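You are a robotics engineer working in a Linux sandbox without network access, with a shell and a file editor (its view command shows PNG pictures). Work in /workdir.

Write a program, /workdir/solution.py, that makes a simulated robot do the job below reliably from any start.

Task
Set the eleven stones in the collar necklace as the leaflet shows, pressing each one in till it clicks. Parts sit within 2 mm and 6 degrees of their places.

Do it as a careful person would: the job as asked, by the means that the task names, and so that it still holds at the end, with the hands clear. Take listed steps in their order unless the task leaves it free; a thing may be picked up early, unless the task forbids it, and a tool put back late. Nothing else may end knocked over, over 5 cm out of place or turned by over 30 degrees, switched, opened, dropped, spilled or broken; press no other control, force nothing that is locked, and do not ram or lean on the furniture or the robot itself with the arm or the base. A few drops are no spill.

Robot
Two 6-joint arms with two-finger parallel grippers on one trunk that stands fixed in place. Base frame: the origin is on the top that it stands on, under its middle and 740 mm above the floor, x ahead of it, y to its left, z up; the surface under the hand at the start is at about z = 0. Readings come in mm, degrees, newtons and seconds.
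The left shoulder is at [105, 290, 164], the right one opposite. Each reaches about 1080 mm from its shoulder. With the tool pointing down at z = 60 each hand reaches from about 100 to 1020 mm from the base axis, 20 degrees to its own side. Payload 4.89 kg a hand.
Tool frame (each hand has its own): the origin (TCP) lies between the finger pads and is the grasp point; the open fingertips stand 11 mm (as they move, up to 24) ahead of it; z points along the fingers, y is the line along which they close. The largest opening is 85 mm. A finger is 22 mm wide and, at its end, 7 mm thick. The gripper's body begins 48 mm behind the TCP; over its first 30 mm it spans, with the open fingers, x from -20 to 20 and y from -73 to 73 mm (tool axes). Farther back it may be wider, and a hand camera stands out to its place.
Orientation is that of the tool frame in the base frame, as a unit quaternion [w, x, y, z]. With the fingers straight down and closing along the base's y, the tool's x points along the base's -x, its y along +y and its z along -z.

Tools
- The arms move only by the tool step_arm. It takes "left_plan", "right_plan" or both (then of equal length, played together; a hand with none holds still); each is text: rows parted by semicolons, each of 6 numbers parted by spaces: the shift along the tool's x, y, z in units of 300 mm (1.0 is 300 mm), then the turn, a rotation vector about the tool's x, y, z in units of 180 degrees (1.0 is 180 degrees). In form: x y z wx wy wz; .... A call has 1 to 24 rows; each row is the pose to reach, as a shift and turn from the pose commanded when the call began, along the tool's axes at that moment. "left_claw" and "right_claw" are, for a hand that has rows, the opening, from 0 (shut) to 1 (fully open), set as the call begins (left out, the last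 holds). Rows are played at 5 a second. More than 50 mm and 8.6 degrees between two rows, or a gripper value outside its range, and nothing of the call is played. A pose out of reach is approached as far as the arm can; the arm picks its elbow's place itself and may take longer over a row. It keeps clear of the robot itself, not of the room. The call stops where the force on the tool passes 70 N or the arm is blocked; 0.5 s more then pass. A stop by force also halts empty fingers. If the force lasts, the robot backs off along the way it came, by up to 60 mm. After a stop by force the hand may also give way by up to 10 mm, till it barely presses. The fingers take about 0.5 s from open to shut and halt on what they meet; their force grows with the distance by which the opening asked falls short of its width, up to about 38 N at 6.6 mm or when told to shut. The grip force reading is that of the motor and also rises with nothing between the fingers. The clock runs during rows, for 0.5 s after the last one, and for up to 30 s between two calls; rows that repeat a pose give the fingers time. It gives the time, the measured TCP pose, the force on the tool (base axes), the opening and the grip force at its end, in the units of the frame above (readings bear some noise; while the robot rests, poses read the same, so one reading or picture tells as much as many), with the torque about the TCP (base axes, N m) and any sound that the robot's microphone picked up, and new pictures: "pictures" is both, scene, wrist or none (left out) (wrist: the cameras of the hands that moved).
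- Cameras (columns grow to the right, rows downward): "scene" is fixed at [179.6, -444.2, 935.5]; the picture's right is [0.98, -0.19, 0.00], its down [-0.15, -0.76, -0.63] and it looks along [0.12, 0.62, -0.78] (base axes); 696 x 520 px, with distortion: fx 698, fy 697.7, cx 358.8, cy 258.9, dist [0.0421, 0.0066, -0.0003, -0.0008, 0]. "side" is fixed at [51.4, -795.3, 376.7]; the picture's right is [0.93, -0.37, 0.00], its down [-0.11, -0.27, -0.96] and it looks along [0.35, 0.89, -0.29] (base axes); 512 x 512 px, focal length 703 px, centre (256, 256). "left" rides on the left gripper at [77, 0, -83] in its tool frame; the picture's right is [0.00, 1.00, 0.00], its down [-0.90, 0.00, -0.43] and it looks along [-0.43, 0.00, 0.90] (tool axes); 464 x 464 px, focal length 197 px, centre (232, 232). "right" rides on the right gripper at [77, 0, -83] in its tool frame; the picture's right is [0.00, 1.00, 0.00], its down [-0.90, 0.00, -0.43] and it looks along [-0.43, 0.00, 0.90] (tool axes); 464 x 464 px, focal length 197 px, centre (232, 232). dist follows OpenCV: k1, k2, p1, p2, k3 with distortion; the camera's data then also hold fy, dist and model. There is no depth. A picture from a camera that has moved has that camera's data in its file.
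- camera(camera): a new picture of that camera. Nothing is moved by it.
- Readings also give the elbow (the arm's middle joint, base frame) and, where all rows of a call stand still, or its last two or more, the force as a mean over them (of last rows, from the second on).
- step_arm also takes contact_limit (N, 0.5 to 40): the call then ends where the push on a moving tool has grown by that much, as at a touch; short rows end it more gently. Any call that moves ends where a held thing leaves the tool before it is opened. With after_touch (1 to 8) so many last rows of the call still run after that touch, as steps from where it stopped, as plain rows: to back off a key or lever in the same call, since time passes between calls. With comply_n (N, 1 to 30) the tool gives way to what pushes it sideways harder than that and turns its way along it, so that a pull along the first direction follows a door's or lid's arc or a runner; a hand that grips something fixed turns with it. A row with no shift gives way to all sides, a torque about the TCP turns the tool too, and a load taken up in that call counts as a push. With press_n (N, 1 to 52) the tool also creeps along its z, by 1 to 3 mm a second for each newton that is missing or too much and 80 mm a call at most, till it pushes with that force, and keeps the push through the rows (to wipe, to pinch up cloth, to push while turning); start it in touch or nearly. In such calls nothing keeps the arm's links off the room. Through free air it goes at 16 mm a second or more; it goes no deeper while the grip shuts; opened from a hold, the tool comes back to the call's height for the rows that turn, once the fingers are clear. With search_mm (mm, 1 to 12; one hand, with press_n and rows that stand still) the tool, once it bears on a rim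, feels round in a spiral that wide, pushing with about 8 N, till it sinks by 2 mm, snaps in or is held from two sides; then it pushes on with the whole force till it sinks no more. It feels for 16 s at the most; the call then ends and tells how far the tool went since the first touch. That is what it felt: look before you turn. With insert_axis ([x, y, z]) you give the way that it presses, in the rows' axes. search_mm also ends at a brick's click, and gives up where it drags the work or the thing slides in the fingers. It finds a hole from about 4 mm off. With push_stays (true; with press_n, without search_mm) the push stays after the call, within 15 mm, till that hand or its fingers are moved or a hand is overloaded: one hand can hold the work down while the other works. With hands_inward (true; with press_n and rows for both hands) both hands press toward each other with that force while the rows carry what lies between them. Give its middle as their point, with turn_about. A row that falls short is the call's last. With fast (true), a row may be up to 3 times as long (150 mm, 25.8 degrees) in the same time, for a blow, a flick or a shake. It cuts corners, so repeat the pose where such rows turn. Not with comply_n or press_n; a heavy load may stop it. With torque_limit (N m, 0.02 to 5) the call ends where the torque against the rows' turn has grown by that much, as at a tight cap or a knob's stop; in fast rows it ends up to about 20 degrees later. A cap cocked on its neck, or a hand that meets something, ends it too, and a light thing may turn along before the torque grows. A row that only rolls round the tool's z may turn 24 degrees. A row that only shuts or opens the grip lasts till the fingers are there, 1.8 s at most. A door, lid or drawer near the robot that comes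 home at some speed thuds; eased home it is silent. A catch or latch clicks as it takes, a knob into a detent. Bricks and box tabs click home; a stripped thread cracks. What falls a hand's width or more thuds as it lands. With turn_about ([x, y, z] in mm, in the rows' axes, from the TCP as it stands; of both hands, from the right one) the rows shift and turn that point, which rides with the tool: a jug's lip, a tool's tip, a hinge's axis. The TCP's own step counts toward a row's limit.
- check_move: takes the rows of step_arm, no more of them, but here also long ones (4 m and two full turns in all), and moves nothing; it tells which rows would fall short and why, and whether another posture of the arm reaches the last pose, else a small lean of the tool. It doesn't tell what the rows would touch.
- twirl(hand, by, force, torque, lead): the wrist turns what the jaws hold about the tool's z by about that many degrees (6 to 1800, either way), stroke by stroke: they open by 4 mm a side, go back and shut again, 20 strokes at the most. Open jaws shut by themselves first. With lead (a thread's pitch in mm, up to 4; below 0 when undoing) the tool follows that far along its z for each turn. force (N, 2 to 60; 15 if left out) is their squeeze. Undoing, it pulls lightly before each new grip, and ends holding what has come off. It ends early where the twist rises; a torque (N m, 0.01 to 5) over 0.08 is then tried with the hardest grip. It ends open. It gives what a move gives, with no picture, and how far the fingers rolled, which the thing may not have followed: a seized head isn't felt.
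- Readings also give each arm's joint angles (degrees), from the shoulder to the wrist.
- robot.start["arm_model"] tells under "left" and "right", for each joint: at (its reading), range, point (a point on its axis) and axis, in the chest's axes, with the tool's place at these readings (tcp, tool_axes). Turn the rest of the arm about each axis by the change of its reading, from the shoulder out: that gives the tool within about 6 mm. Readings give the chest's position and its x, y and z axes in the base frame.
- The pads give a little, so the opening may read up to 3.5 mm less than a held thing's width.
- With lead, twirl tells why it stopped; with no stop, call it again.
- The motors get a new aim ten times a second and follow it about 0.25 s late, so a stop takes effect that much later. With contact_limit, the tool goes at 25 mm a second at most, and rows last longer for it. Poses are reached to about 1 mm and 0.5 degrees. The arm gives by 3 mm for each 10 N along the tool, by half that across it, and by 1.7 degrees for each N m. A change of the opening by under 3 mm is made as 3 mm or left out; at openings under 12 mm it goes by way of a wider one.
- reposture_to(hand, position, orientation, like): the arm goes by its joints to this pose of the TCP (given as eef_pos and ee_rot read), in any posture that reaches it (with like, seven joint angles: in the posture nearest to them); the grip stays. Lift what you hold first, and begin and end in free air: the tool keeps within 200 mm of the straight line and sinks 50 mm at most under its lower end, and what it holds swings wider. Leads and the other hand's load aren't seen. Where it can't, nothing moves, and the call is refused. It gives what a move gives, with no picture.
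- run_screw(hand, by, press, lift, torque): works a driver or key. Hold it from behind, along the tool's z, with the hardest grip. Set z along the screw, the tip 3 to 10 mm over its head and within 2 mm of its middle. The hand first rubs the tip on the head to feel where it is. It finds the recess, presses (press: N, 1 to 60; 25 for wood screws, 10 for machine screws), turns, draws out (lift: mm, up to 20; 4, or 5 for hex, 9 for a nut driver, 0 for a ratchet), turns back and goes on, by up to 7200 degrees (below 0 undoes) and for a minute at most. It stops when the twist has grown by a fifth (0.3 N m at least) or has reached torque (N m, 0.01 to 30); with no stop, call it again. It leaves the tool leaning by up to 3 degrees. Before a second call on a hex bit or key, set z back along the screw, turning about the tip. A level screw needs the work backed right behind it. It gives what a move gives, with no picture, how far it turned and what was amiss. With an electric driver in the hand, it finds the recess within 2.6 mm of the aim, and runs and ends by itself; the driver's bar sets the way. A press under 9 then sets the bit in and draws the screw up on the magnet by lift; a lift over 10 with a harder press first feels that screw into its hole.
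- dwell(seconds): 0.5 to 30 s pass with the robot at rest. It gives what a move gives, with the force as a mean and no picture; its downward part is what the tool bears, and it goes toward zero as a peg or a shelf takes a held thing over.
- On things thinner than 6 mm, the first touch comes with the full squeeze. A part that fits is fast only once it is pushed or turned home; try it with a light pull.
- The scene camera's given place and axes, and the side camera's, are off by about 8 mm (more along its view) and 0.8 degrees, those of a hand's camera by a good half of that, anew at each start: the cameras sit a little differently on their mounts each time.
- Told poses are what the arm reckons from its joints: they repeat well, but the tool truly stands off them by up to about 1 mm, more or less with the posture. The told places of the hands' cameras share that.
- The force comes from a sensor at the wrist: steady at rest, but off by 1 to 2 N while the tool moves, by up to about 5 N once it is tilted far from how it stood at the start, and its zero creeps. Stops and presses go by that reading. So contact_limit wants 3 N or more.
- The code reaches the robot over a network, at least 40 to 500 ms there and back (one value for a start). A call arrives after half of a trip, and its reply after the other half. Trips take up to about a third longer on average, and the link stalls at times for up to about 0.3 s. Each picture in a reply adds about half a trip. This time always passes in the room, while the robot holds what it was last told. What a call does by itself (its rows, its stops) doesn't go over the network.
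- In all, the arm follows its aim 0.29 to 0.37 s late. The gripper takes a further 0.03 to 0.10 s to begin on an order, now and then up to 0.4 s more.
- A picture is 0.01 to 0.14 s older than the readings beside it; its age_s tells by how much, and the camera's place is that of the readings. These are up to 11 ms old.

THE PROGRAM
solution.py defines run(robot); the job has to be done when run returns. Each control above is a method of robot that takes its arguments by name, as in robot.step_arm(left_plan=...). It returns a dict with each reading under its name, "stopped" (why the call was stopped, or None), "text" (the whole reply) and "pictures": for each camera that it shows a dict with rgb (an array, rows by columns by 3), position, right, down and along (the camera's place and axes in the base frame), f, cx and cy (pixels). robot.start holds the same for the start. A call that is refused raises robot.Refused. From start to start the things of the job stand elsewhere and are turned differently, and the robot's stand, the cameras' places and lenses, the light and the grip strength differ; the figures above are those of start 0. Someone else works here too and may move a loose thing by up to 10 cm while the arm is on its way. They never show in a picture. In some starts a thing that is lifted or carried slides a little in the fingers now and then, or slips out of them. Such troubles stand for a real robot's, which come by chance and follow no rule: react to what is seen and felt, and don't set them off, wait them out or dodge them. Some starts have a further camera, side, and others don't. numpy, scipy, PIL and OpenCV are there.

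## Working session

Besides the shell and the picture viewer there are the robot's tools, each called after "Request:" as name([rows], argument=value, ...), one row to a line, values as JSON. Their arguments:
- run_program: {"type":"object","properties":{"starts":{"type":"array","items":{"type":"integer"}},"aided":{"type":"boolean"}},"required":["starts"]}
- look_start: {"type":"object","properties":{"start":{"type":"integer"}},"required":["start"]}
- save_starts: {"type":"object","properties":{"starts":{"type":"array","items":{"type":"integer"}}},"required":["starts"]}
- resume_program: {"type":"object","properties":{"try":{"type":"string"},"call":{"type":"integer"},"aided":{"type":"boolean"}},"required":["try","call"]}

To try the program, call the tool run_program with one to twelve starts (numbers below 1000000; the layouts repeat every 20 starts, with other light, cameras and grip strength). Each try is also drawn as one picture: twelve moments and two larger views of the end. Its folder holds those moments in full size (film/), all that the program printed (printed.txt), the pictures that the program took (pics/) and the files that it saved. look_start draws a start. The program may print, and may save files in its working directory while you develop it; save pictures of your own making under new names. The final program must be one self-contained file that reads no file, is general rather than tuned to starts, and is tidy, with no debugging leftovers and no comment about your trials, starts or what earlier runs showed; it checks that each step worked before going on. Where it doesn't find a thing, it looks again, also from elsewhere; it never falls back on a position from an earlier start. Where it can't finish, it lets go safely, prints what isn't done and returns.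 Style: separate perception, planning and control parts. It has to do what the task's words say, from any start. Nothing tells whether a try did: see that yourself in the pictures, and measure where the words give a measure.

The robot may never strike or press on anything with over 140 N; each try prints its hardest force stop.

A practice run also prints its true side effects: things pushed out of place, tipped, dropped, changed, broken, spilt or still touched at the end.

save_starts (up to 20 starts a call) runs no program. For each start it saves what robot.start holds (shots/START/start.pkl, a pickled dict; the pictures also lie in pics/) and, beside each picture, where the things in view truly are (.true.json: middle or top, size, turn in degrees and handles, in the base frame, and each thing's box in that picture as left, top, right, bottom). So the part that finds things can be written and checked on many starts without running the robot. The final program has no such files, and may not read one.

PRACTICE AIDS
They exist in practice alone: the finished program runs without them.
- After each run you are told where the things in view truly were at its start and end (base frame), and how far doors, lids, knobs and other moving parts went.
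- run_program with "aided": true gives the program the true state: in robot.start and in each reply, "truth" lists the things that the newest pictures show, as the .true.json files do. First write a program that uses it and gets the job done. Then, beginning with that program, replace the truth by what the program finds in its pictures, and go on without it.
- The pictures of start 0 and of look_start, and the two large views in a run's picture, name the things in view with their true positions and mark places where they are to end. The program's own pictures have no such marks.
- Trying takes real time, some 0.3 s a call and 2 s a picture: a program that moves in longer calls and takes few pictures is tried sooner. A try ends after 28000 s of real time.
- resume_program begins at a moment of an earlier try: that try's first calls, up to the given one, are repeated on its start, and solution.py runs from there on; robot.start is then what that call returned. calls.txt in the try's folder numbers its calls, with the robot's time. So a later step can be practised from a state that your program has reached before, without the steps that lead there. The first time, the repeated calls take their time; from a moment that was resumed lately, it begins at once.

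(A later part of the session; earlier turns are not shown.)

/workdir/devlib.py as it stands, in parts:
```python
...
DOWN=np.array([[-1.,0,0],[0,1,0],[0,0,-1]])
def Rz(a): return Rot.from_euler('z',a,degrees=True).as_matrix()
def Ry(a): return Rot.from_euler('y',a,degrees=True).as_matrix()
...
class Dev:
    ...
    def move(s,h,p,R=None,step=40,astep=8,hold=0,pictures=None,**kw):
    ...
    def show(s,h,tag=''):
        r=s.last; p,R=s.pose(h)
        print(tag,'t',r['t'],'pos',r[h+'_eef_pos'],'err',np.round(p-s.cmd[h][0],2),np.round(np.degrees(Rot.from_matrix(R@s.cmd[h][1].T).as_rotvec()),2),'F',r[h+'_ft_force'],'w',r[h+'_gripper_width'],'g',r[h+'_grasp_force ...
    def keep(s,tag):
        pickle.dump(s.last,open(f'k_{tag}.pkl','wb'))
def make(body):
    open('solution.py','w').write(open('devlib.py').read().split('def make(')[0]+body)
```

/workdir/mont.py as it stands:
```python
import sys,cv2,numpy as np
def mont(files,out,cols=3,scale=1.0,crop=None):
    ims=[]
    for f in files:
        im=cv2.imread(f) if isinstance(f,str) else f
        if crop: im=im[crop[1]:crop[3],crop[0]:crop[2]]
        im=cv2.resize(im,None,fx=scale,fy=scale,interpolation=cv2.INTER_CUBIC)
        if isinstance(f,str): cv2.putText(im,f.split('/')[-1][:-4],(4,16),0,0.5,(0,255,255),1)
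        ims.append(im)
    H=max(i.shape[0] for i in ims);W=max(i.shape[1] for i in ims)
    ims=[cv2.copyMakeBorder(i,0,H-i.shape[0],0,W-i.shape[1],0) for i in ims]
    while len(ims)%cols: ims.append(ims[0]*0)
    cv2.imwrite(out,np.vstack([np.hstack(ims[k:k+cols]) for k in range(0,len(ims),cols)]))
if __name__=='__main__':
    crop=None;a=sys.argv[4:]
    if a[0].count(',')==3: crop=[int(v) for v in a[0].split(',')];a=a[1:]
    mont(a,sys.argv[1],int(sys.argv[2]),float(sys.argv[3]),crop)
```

View /workdir/tmp/a.png

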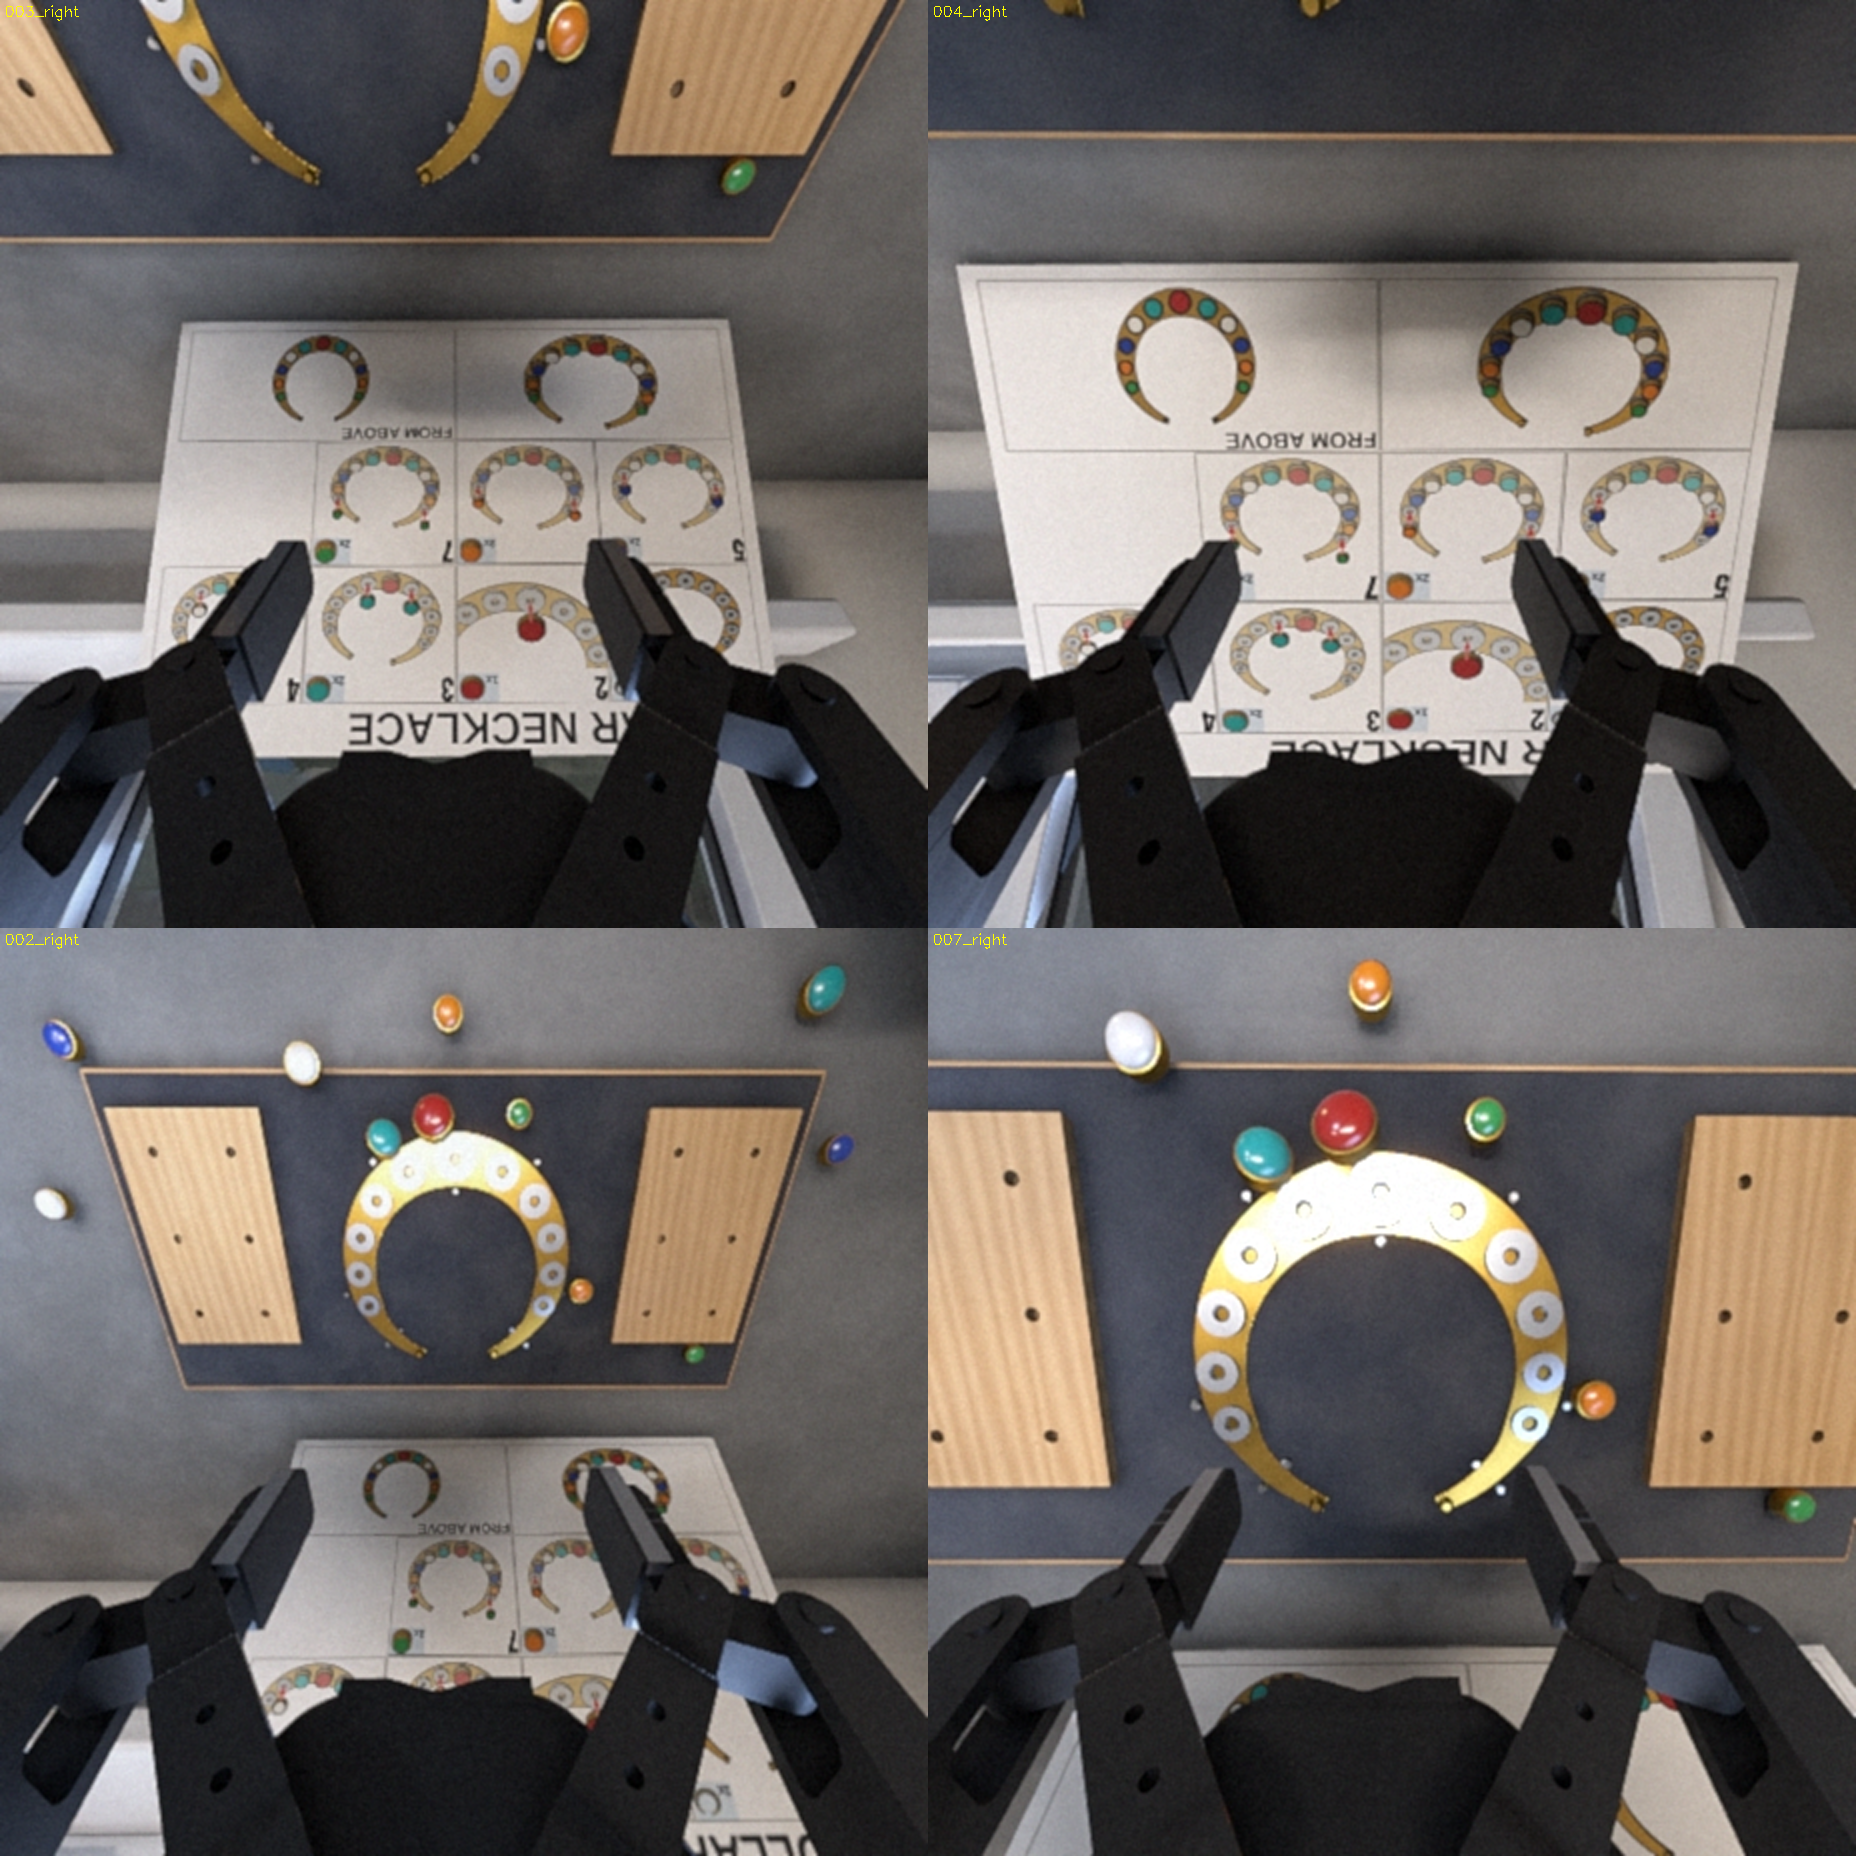

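View /workdir/tmp/b.png

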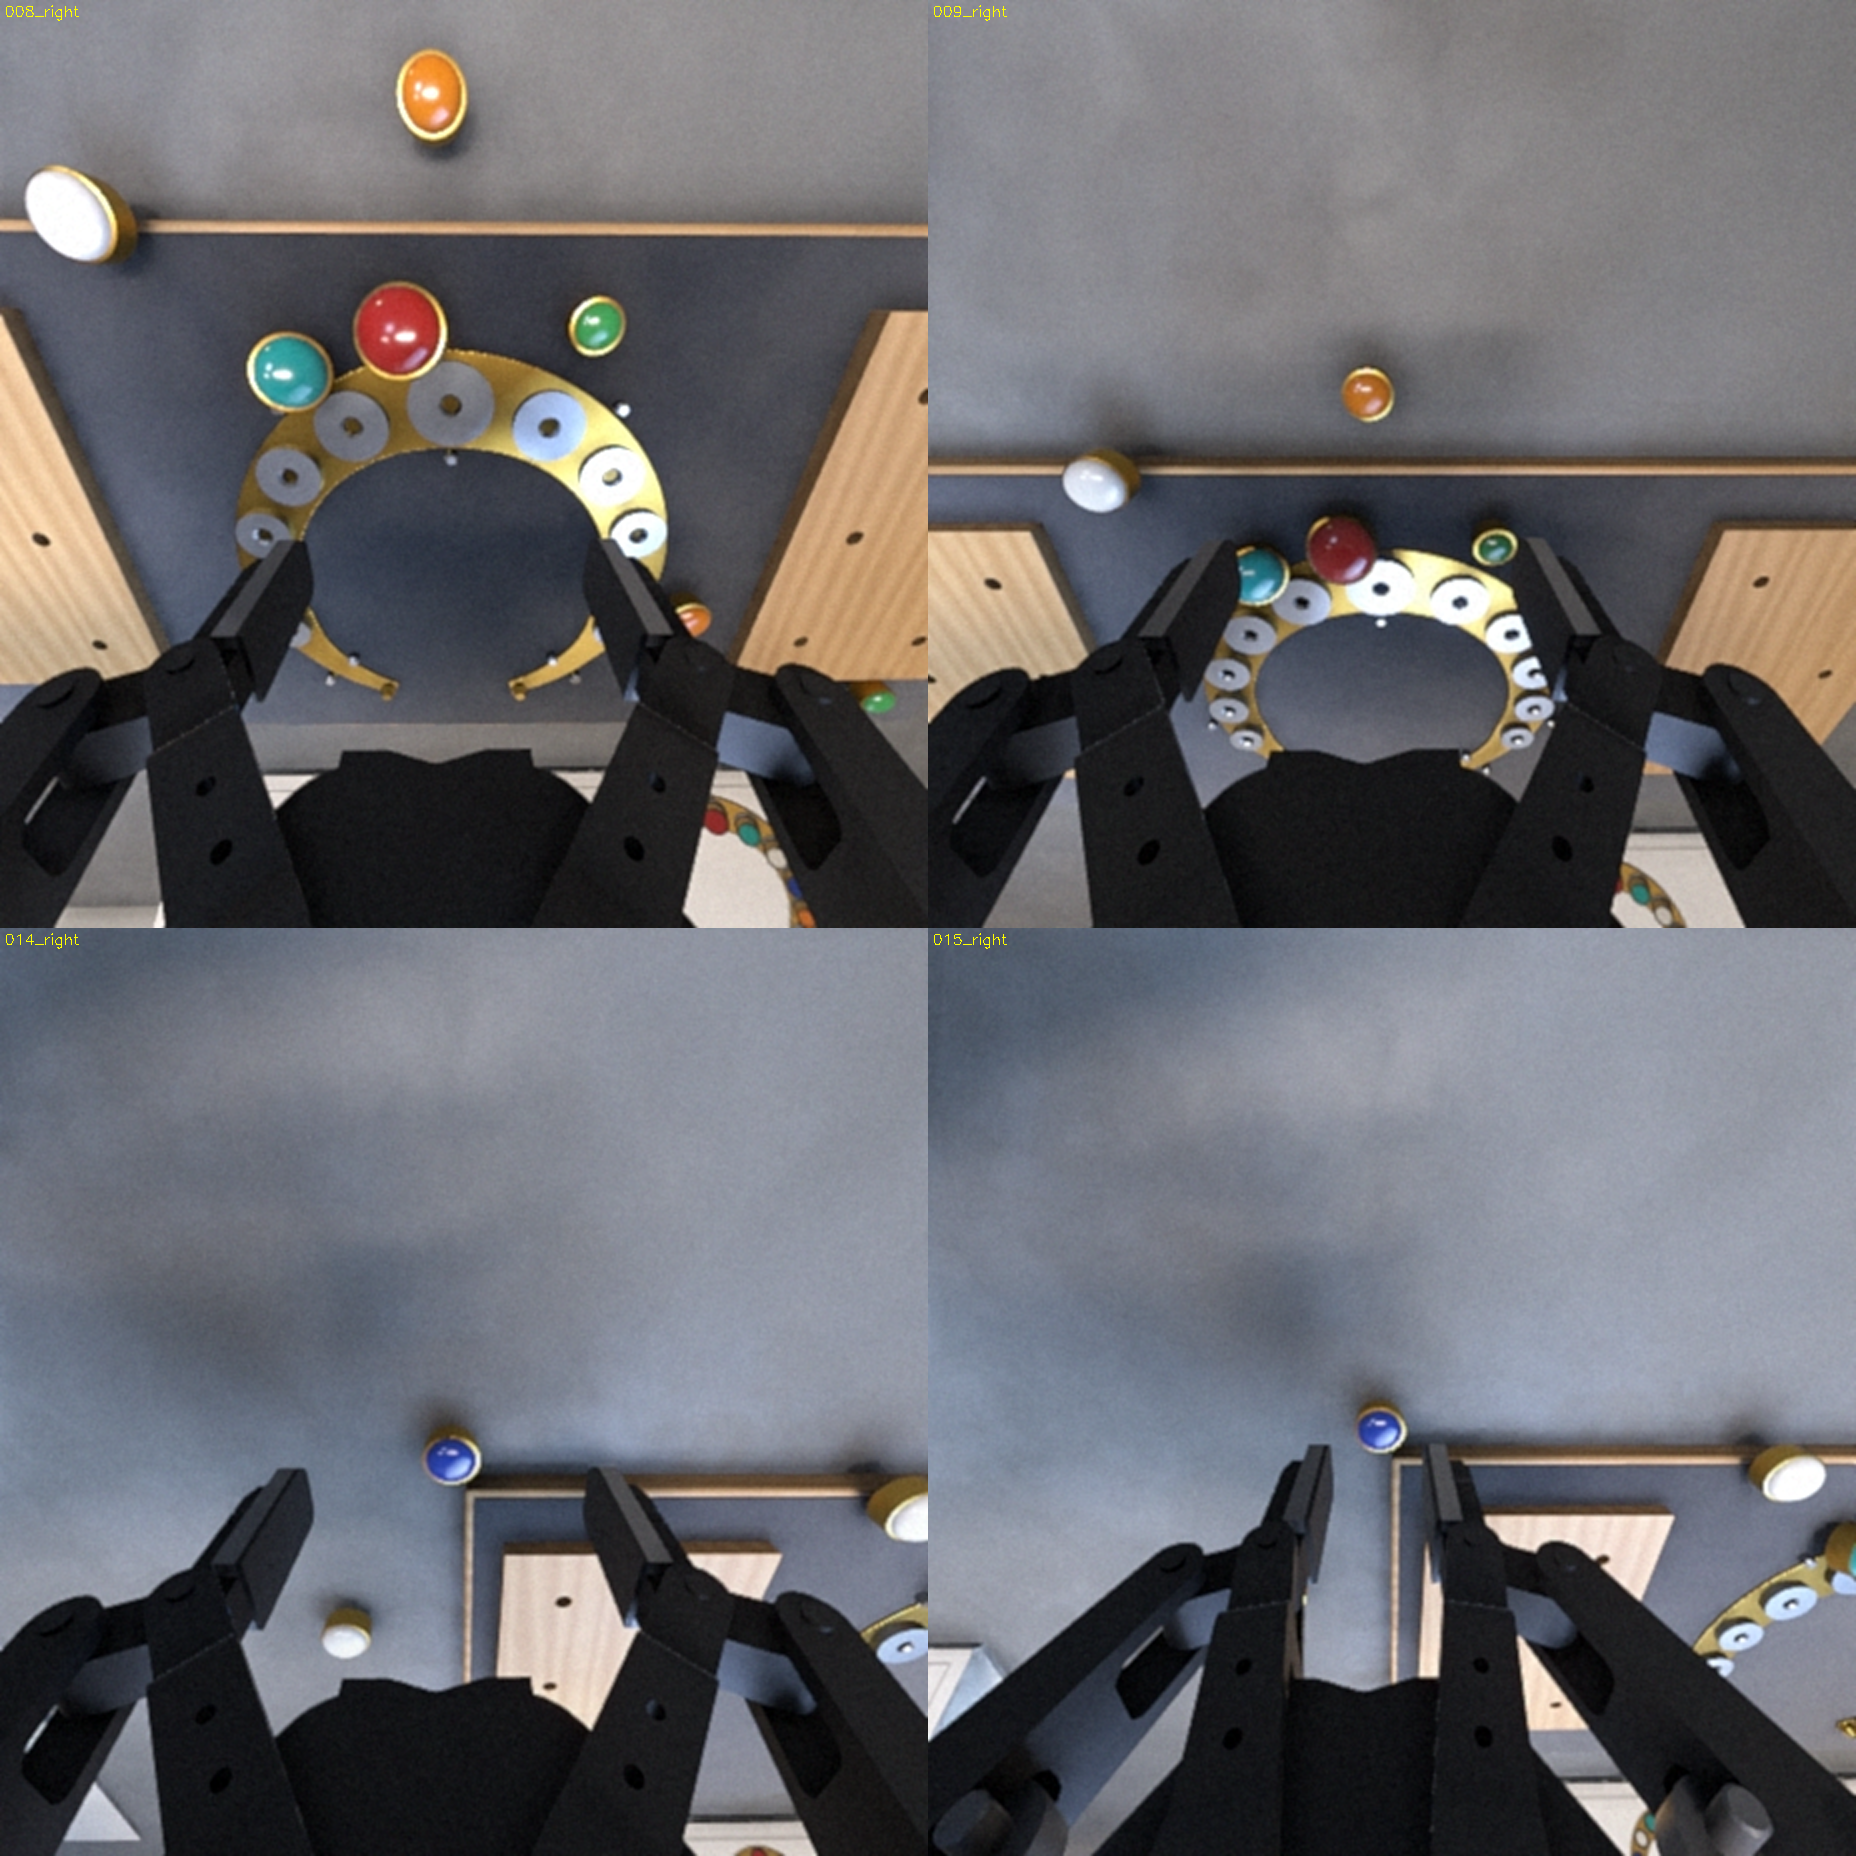

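```bash
cd /workdir && cat > e2.py <<'EOF'
def run(robot):
    d=Dev(robot); h='right'
    d.move(h,[400,-96,300],DOWN)
    k=0
    def view(c,yaw,tilt,dist):
        nonlocal k
        R=Rz(yaw)@Ry(tilt)@DOWN
        ax=R@np.array([-0.25,0,0.968]); cam=np.array(c,float)-ax*dist
        p=cam-R@np.array([77,0,-83])
        d.move(h,p,R,hold=2,pictures='wrist'); d.show(h,'v%d'%k); d.keep('v%d'%k); k+=1
    C=[355,35,15]
    for c,yaw,tilt,dist in [(C,0,14,330),(C,0,14,220),(C,45,0,260),(C,90,14,330),(C,90,-15,250),(C,0,-15,280),(C,-60,14,300),(C,-110,10,260),(C,0,14,170),([345,-130,15],0,14,170),([345,200,15],0,14,170),([345,200,15],0,14,300)]:
        view(c,yaw,tilt,dist)
    # gripper profile for the side camera
    d.move(h,[380,-274,200],Rz(-30)@DOWN,hold=2); d.last=robot.camera(camera='side'); d.keep('s0'); print(d.last.keys())
    d.move(h,[380,-274,200],Rz(60)@DOWN,hold=2); d.last=dict(d.move(h,[380,-274,200],Rz(60)@DOWN,claw=30,hold=2)); r=robot.camera(camera='side'); pickle.dump((d.last,r),open('k_s1.pkl','wb'))
    d.move(h,[319,-274,60],DOWN,claw=34,hold=2)
    d.move(h,[319,-274,29],DOWN,step=8,hold=2,contact_limit=5); d.show(h,'down')
    d.move(h,[319,-274,29],DOWN,claw=0,hold=4,pictures='wrist'); d.show(h,'shut'); d.keep('shut')
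    d.move(h,[319,-274,80],DOWN,pictures='wrist'); d.show(h,'up'); d.keep('up'); print(d.last['truth'][4])
    d.move(h,[350,-50,300],Rz(90)@DOWN,hold=2,pictures='wrist'); d.show(h,'up'); d.keep('held'); print(d.last['truth'][4])
    RL=np.array([[0,0,1.],[-1,0,0],[0,-1,0]]).T
    print(np.linalg.det(RL))
    d.move('left',[400,350,300],DOWN)
    r=d.move('left',[350,200,300],Rz(-90)@DOWN); d.show('left')
    r=d.move('left',[350,150,205],RL,hold=2,pictures='wrist'); d.show('left'); d.keep('p0')
    r=d.move('left',[350,-55,203],RL,hold=2,pictures='wrist'); d.show('left'); d.keep('p1')
    r=d.move('left',[350,-80,200],RL,hold=2,pictures='wrist'); d.show('left'); d.keep('p2')
    r=d.move('left',[350,-55,165],RL,hold=2,pictures='wrist'); d.show('left'); d.keep('p3')
    r=d.move('left',[350,50,205],RL,hold=2); 
    d.move(h,[350,-50,300],DOWN)
    r=d.move('left',[350,50,205],RL,hold=2,pictures='wrist'); d.show('left'); d.keep('p4')
    r=d.move('left',[350,-55,203],RL,hold=2,pictures='wrist'); d.show('left'); d.keep('p5')
EOF
python3 -c "import devlib;devlib.make(open('e2.py').read())"
```

```text
(no output)
```

Request:
run_program(starts=[0], aided=true)

```text
start 0: the program ran to its end; ended at 85 s after 34 calls; force stops 0; side effects: stone white is still touched; picture: runs/004_start0/film.png
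truly, at the start (base frame, mm): carnelian stone middle [265.0, 20.0, 21.0], turned 11.0 degrees; turquoise stone middle [278.0, -15.0, 21.0], turned -178.0 degrees; turquoise stone middle [195.0, 271.0, 9.0], turned -21.0 degrees; moonstone stone middle [236.0, -64.0, 20.0], turned 11.0 degrees; moonstone stone middle [319.0, -274.0, 8.0], turned 91.0 degrees; lapis stone middle [221.0, -225.0, 8.0], turned -29.0 degrees; lapis stone middle [282.0, 316.0, 8.0], turned -173.0 degrees; amber stone middle [382.0, 136.0, 20.0], turned -43.0 degrees; amber stone middle [207.0, 31.0, 8.0], turned -136.0 degrees; jade stone middle [263.0, 79.0, 20.0], turned -47.0 degrees; jade stone middle [436.0, 242.0, 20.0], turned 29.0 degrees; collar necklace leaflet middle [630.0, 84.0, 133.0], turned -90.0 degrees; setting board middle [355.0, 35.0, 10.0], turned -90.0 degrees; collar necklace middle [357.0, 35.0, 16.0], turned -90.0 degrees
truly, at the end (base frame, mm): carnelian stone middle [265.0, 20.0, 21.0], turned 11.0 degrees; turquoise stone middle [278.0, -15.0, 21.0], turned -178.0 degrees; turquoise stone middle [195.0, 271.0, 9.0], turned -21.0 degrees; moonstone stone middle [236.0, -64.0, 20.0], turned 11.0 degrees; moonstone stone middle [350.0, -50.0, 279.0], turned 91.0 degrees; lapis stone middle [221.0, -225.0, 8.0], turned -29.0 degrees; lapis stone middle [282.0, 316.0, 8.0], turned -173.0 degrees; amber stone middle [382.0, 136.0, 20.0], turned -43.0 degrees; amber stone middle [207.0, 31.0, 8.0], turned -136.0 degrees; jade stone middle [263.0, 79.0, 20.0], turned -47.0 degrees; jade stone middle [436.0, 242.0, 20.0], turned 29.0 degrees; collar necklace middle [357.0, 35.0, 16.0], turned -90.0 degrees; setting board middle [355.0, 35.0, 10.0], turned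 -90.0 degrees; collar necklace leaflet middle [630.0, 84.0, 133.0], turned -90.0 degrees
.0, 118.9, 114.8, 85.2, 20.1]
v10 t 32.7 pos [397.8, 200.5, 85.9] err [-0.41  0.5   0.11] [-0.13  0.01 -0.1 ] F [0.4, -0.2, 0.6] w 85.1 g 0.1 stop None J [47.0, 38.8, 0.0, 74.9, 104.0, 79.9, 46.3]
v11 t 34.9 pos [396.7, 199.6, 216.1] err [-0.42 -0.4   0.34] [-0.13 -0.11 -0.1 ] F [0.5, 0.0, 0.4] w 85.1 g 0.1 stop None J [47.0, 33.6, 0.0, 63.7, 87.7, 79.9, 46.3]
dict_keys(['stopped', 'text', 'taken', 'truth', 'pictures'])
down t 50.5 pos [318.9, -273.8, 29.1] err [-0.1  0.2  0.1] [-0.11 -0.11  0.23] F [0.2, 0.3, 1.2] w 34.0 g 0.0 stop None J [2.8, -9.8, 0.0, 152.5, 142.8, 90.1, 2.5]
shut t 52.6 pos [318.9, -273.8, 29.2] err [-0.1  0.2  0.2] [-0.11 -0.11  0.23] F [0.0, 0.5, 1.5] w 22.0 g 38.1 stop None J [2.8, -9.8, 0.0, 152.5, 142.8, 90.1, 2.5]
up t 54.0 pos [318.9, -273.9, 79.9] err [-0.1  0.1 -0.1] [-0.11 -0.11  0.23] F [0.5, 0.0, 0.1] w 22.0 g 38.0 stop None J [2.8, -19.7, 0.0, 147.9, 128.3, 90.1, 2.6]
{'name': 'moonstone stone', 'centre': [319.0, -274.0, 59.0], 'size': [22.0, 22.0, 17.0], 'yaw': 91.0, 'tilt': 0, 'foot_top_z': [51.0, 68.0]}
up t 57.9 pos [349.9, -49.7, 300.2] err [-0.1  0.3  0.2] [0.   0.16 0.16] F [0.1, -0.3, 0.5] w 22.0 g 37.0 stop None J [35.3, -5.2, 0.0, 101.7, 96.4, 89.8, -54.8]
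{'name': 'moonstone stone', 'centre': [350.0, -50.0, 279.0], 'size': [22.0, 22.0, 17.0], 'yaw': -179.0, 'tilt': 1, 'foot_top_z': [271.0, 288.0]}
1.0
 t 63.2 pos [350.0, 199.8, 300.0] err [ 0.  -0.2  0. ] [ 0.08 -0.08  0.16] F [-0.1, 0.5, -0.2] w 85.1 g 0.0 stop None J [15.7, -21.1, 0.0, 113.8, 92.8, 90.1, -74.2]
 t 69.9 pos [349.7, 150.4, 205.1] err [-0.3  0.4  0.1] [-0.17  0.29 -0.17] F [-2.0, 1.7, 3.7] w 85.1 g 0.0 stop None J [-22.0, -1.4, 0.0, 137.9, 46.1, 22.1, -0.2]
 t 72.5 pos [349.2, -55.1, 203.3] err [-0.8 -0.1  0.3] [-0.17  0.17 -0.06] F [-2.0, 2.2, 3.1] w 85.1 g 0.2 stop None J [17.7, 9.7, 0.0, 126.0, 46.4, -17.6, 0.9]
 t 74.1 pos [349.6, -79.5, 200.0] err [-0.4  0.5  0. ] [-0.23  0.23  0.  ] F [-1.7, 1.8, 3.6] w 85.1 g 0.0 stop None J [21.4, 12.1, 0.0, 123.6, 46.3, -21.3, 0.8]
 t 75.9 pos [350.1, -54.9, 165.4] err [0.1 0.1 0.4] [-0.17  0.17 -0.06] F [-2.0, 1.4, 3.8] w 85.1 g 0.0 stop None J [17.6, 14.6, 0.0, 127.9, 53.2, -17.5, 0.9]
 t 82.6 pos [349.5, 49.8, 205.2] err [-0.5 -0.2  0.2] [-0.    0.11 -0.11] F [-1.8, 1.3, 3.1] w 85.1 g 0.0 stop None J [-1.2, 2.3, 0.0, 134.0, 45.7, 1.2, -0.4]
 t 84.6 pos [349.8, -55.2, 203.2] err [-0.2 -0.2  0.2] [-0.06  0.17 -0.06] F [-1.8, 2.0, 3.4] w 85.1 g 0.0 stop None J [17.7, 9.8, 0.0, 125.7, 45.6, -17.6, 0.2]
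```

```bash
cd /workdir; cut -c1-230 runs/004_start0/printed.txt; ls runs/004_start0/pics/*.png | xargs -n1 basename | tr '\n' ' '
```

```text
v0 t 3.6 pos [406.6, 35.4, 245.8] err [-0.26  0.4   0.05] [0.13 0.01 0.1 ] F [0.1, -0.4, 0.7] w 85.1 g 0.1 stop None J [35.6, 15.2, 0.0, 85.7, 89.4, 81.9, 34.7]
v1 t 5.6 pos [407.9, 35.2, 135.4] err [ 0.11  0.2  -0.38] [0.13 0.01 0.1 ] F [0.1, -0.4, 1.1] w 85.1 g 0.1 stop None J [35.5, 20.0, 0.0, 96.2, 104.8, 81.9, 34.6]
v2 t 8.2 pos [363.2, 43.3, 183.6] err [-0.29 -0.19 -0.08] [ 0.11  0.04 -0.23] F [0.5, 0.0, -0.2] w 85.1 g 0.1 stop None J [42.7, 10.5, 0.0, 103.0, 113.6, 89.9, -2.1]
v3 t 10.8 pos [354.6, 87.2, 245.9] err [-0.4   0.34  0.15] [-0.13  0.16 -0.02] F [0.4, -0.3, 0.7] w 85.1 g 0.0 stop None J [50.3, 19.2, 0.0, 80.4, 88.5, 98.8, -38.8]
v4 t 13.1 pos [354.7, 8.4, 172.5] err [-0.3   0.55  0.16] [ 0.21 -0.09  0.07] F [0.3, 0.1, -0.1] w 85.1 g 0.1 stop None J [34.5, 1.6, 0.0, 118.7, 129.2, 77.6, -54.6]
v5 t 16.9 pos [313.2, 35.5, 198.5] err [0.11 0.5  0.06] [ 0.14  0.07 -0.21] F [0.4, 0.2, -0.1] w 85.1 g 0.0 stop None J [51.5, 3.3, 0.0, 112.8, 125.5, 101.6, 50.7]
v6 t 20.1 pos [381.0, -10.0, 215.5] err [-0.06  0.13 -0.26] [-0.23  0.07 -0.08] F [-0.5, 0.2, 0.0] w 85.1 g 0.0 stop None J [30.3, 2.3, 0.0, 108.3, 110.6, 76.2, 90.4]
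v7 t 22.9 pos [341.0, -3.4, 179.4] err [0.06 0.23 0.37] [-0.02  0.04 -0.03] F [0.4, -0.3, -0.2] w 85.1 g 0.1 stop None J [37.9, -0.3, 0.0, 118.6, 126.8, 84.7, 148.3]
v8 t 27.1 pos [407.8, 35.3, 86.0] err [-0.41  0.3   0.21] [-0.13  0.01 -0.1 ] F [-0.1, -0.8, 0.9] w 85.1 g 0.0 stop None J [35.6, 23.4, 0.0, 99.6, 111.5, 82.0, 34.9]
v9 t 29.5 pos [398.4, -129.7, 85.6] err [ 0.19  0.3  -0.19] [-0.13 -0.11 -0.1 ] F [0.3, 0.2, 0.5] w 85.1 g 0.0 stop None J [20.4, 9.0, 0.0, 118.9, 114.8, 85.2, 20.1]
v10 t 32.7 pos [397.8, 200.5, 85.9] err [-0.41  0.5   0.11] [-0.13  0.01 -0.1 ] F [0.4, -0.2, 0.6] w 85.1 g 0.1 stop None J [47.0, 38.8, 0.0, 74.9, 104.0, 79.9, 46.3]
v11 t 34.9 pos [396.7, 199.6, 216.1] err [-0.42 -0.4   0.34] [-0.13 -0.11 -0.1 ] F [0.5, 0.0, 0.4] w 85.1 g 0.1 stop None J [47.0, 33.6, 0.0, 63.7, 87.7, 79.9, 46.3]
dict_keys(['stopped', 'text', 'taken', 'truth', 'pictures'])
down t 50.5 pos [318.9, -273.8, 29.1] err [-0.1  0.2  0.1] [-0.11 -0.11  0.23] F [0.2, 0.3, 1.2] w 34.0 g 0.0 stop None J [2.8, -9.8, 0.0, 152.5, 142.8, 90.1, 2.5]
shut t 52.6 pos [318.9, -273.8, 29.2] err [-0.1  0.2  0.2] [-0.11 -0.11  0.23] F [0.0, 0.5, 1.5] w 22.0 g 38.1 stop None J [2.8, -9.8, 0.0, 152.5, 142.8, 90.1, 2.5]
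up t 54.0 pos [318.9, -273.9, 79.9] err [-0.1  0.1 -0.1] [-0.11 -0.11  0.23] F [0.5, 0.0, 0.1] w 22.0 g 38.0 stop None J [2.8, -19.7, 0.0, 147.9, 128.3, 90.1, 2.6]
{'name': 'moonstone stone', 'centre': [319.0, -274.0, 59.0], 'size': [22.0, 22.0, 17.0], 'yaw': 91.0, 'tilt': 0, 'foot_top_z': [51.0, 68.0]}
up t 57.9 pos [349.9, -49.7, 300.2] err [-0.1  0.3  0.2] [0.   0.16 0.16] F [0.1, -0.3, 0.5] w 22.0 g 37.0 stop None J [35.3, -5.2, 0.0, 101.7, 96.4, 89.8, -54.8]
{'name': 'moonstone stone', 'centre': [350.0, -50.0, 279.0], 'size': [22.0, 22.0, 17.0], 'yaw': -179.0, 'tilt': 1, 'foot_top_z': [271.0, 288.0]}
1.0
 t 63.2 pos [350.0, 199.8, 300.0] err [ 0.  -0.2  0. ] [ 0.08 -0.08  0.16] F [-0.1, 0.5, -0.2] w 85.1 g 0.0 stop None J [15.7, -21.1, 0.0, 113.8, 92.8, 90.1, -74.2]
 t 69.9 pos [349.7, 150.4, 205.1] err [-0.3  0.4  0.1] [-0.17  0.29 -0.17] F [-2.0, 1.7, 3.7] w 85.1 g 0.0 stop None J [-22.0, -1.4, 0.0, 137.9, 46.1, 22.1, -0.2]
 t 72.5 pos [349.2, -55.1, 203.3] err [-0.8 -0.1  0.3] [-0.17  0.17 -0.06] F [-2.0, 2.2, 3.1] w 85.1 g 0.2 stop None J [17.7, 9.7, 0.0, 126.0, 46.4, -17.6, 0.9]
 t 74.1 pos [349.6, -79.5, 200.0] err [-0.4  0.5  0. ] [-0.23  0.23  0.  ] F [-1.7, 1.8, 3.6] w 85.1 g 0.0 stop None J [21.4, 12.1, 0.0, 123.6, 46.3, -21.3, 0.8]
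 t 75.9 pos [350.1, -54.9, 165.4] err [0.1 0.1 0.4] [-0.17  0.17 -0.06] F [-2.0, 1.4, 3.8] w 85.1 g 0.0 stop None J [17.6, 14.6, 0.0, 127.9, 53.2, -17.5, 0.9]
 t 82.6 pos [349.5, 49.8, 205.2] err [-0.5 -0.2  0.2] [-0.    0.11 -0.11] F [-1.8, 1.3, 3.1] w 85.1 g 0.0 stop None J [-1.2, 2.3, 0.0, 134.0, 45.7, 1.2, -0.4]
 t 84.6 pos [349.8, -55.2, 203.2] err [-0.2 -0.2  0.2] [-0.06  0.17 -0.06] F [-1.8, 2.0, 3.4] w 85.1 g 0.0 stop None J [17.7, 9.8, 0.0, 125.7, 45.6, -17.6, 0.2]
000_left.png 000_right.png 000_scene.png 000_side.png 002_right.png 003_right.png 005_right.png 006_right.png 008_right.png 009_right.png 011_right.png 012_right.png 014_right.png 015_right.png 017_right.png 018_right.png 021_side.png 025_side.png 029_right.png 030_right.png 032_right.png 038_left.png 039_left.png 040_left.png 042_left.png 046_left.png 047_left.png 
```

```bash
cd /workdir && P=runs/004_start0/pics; python3 mont.py tmp/a.png 3 1.3 $P/021_side.png $P/025_side.png $P/030_right.png $P/038_left.png $P/046_left.png $P/039_left.png;  python3 mont.py tmp/b.png 4 2.5 150,0,320,260 $P/039_left.png $P/040_left.png $P/042_left.png $P/047_left.png
```

```text
(no output)
```

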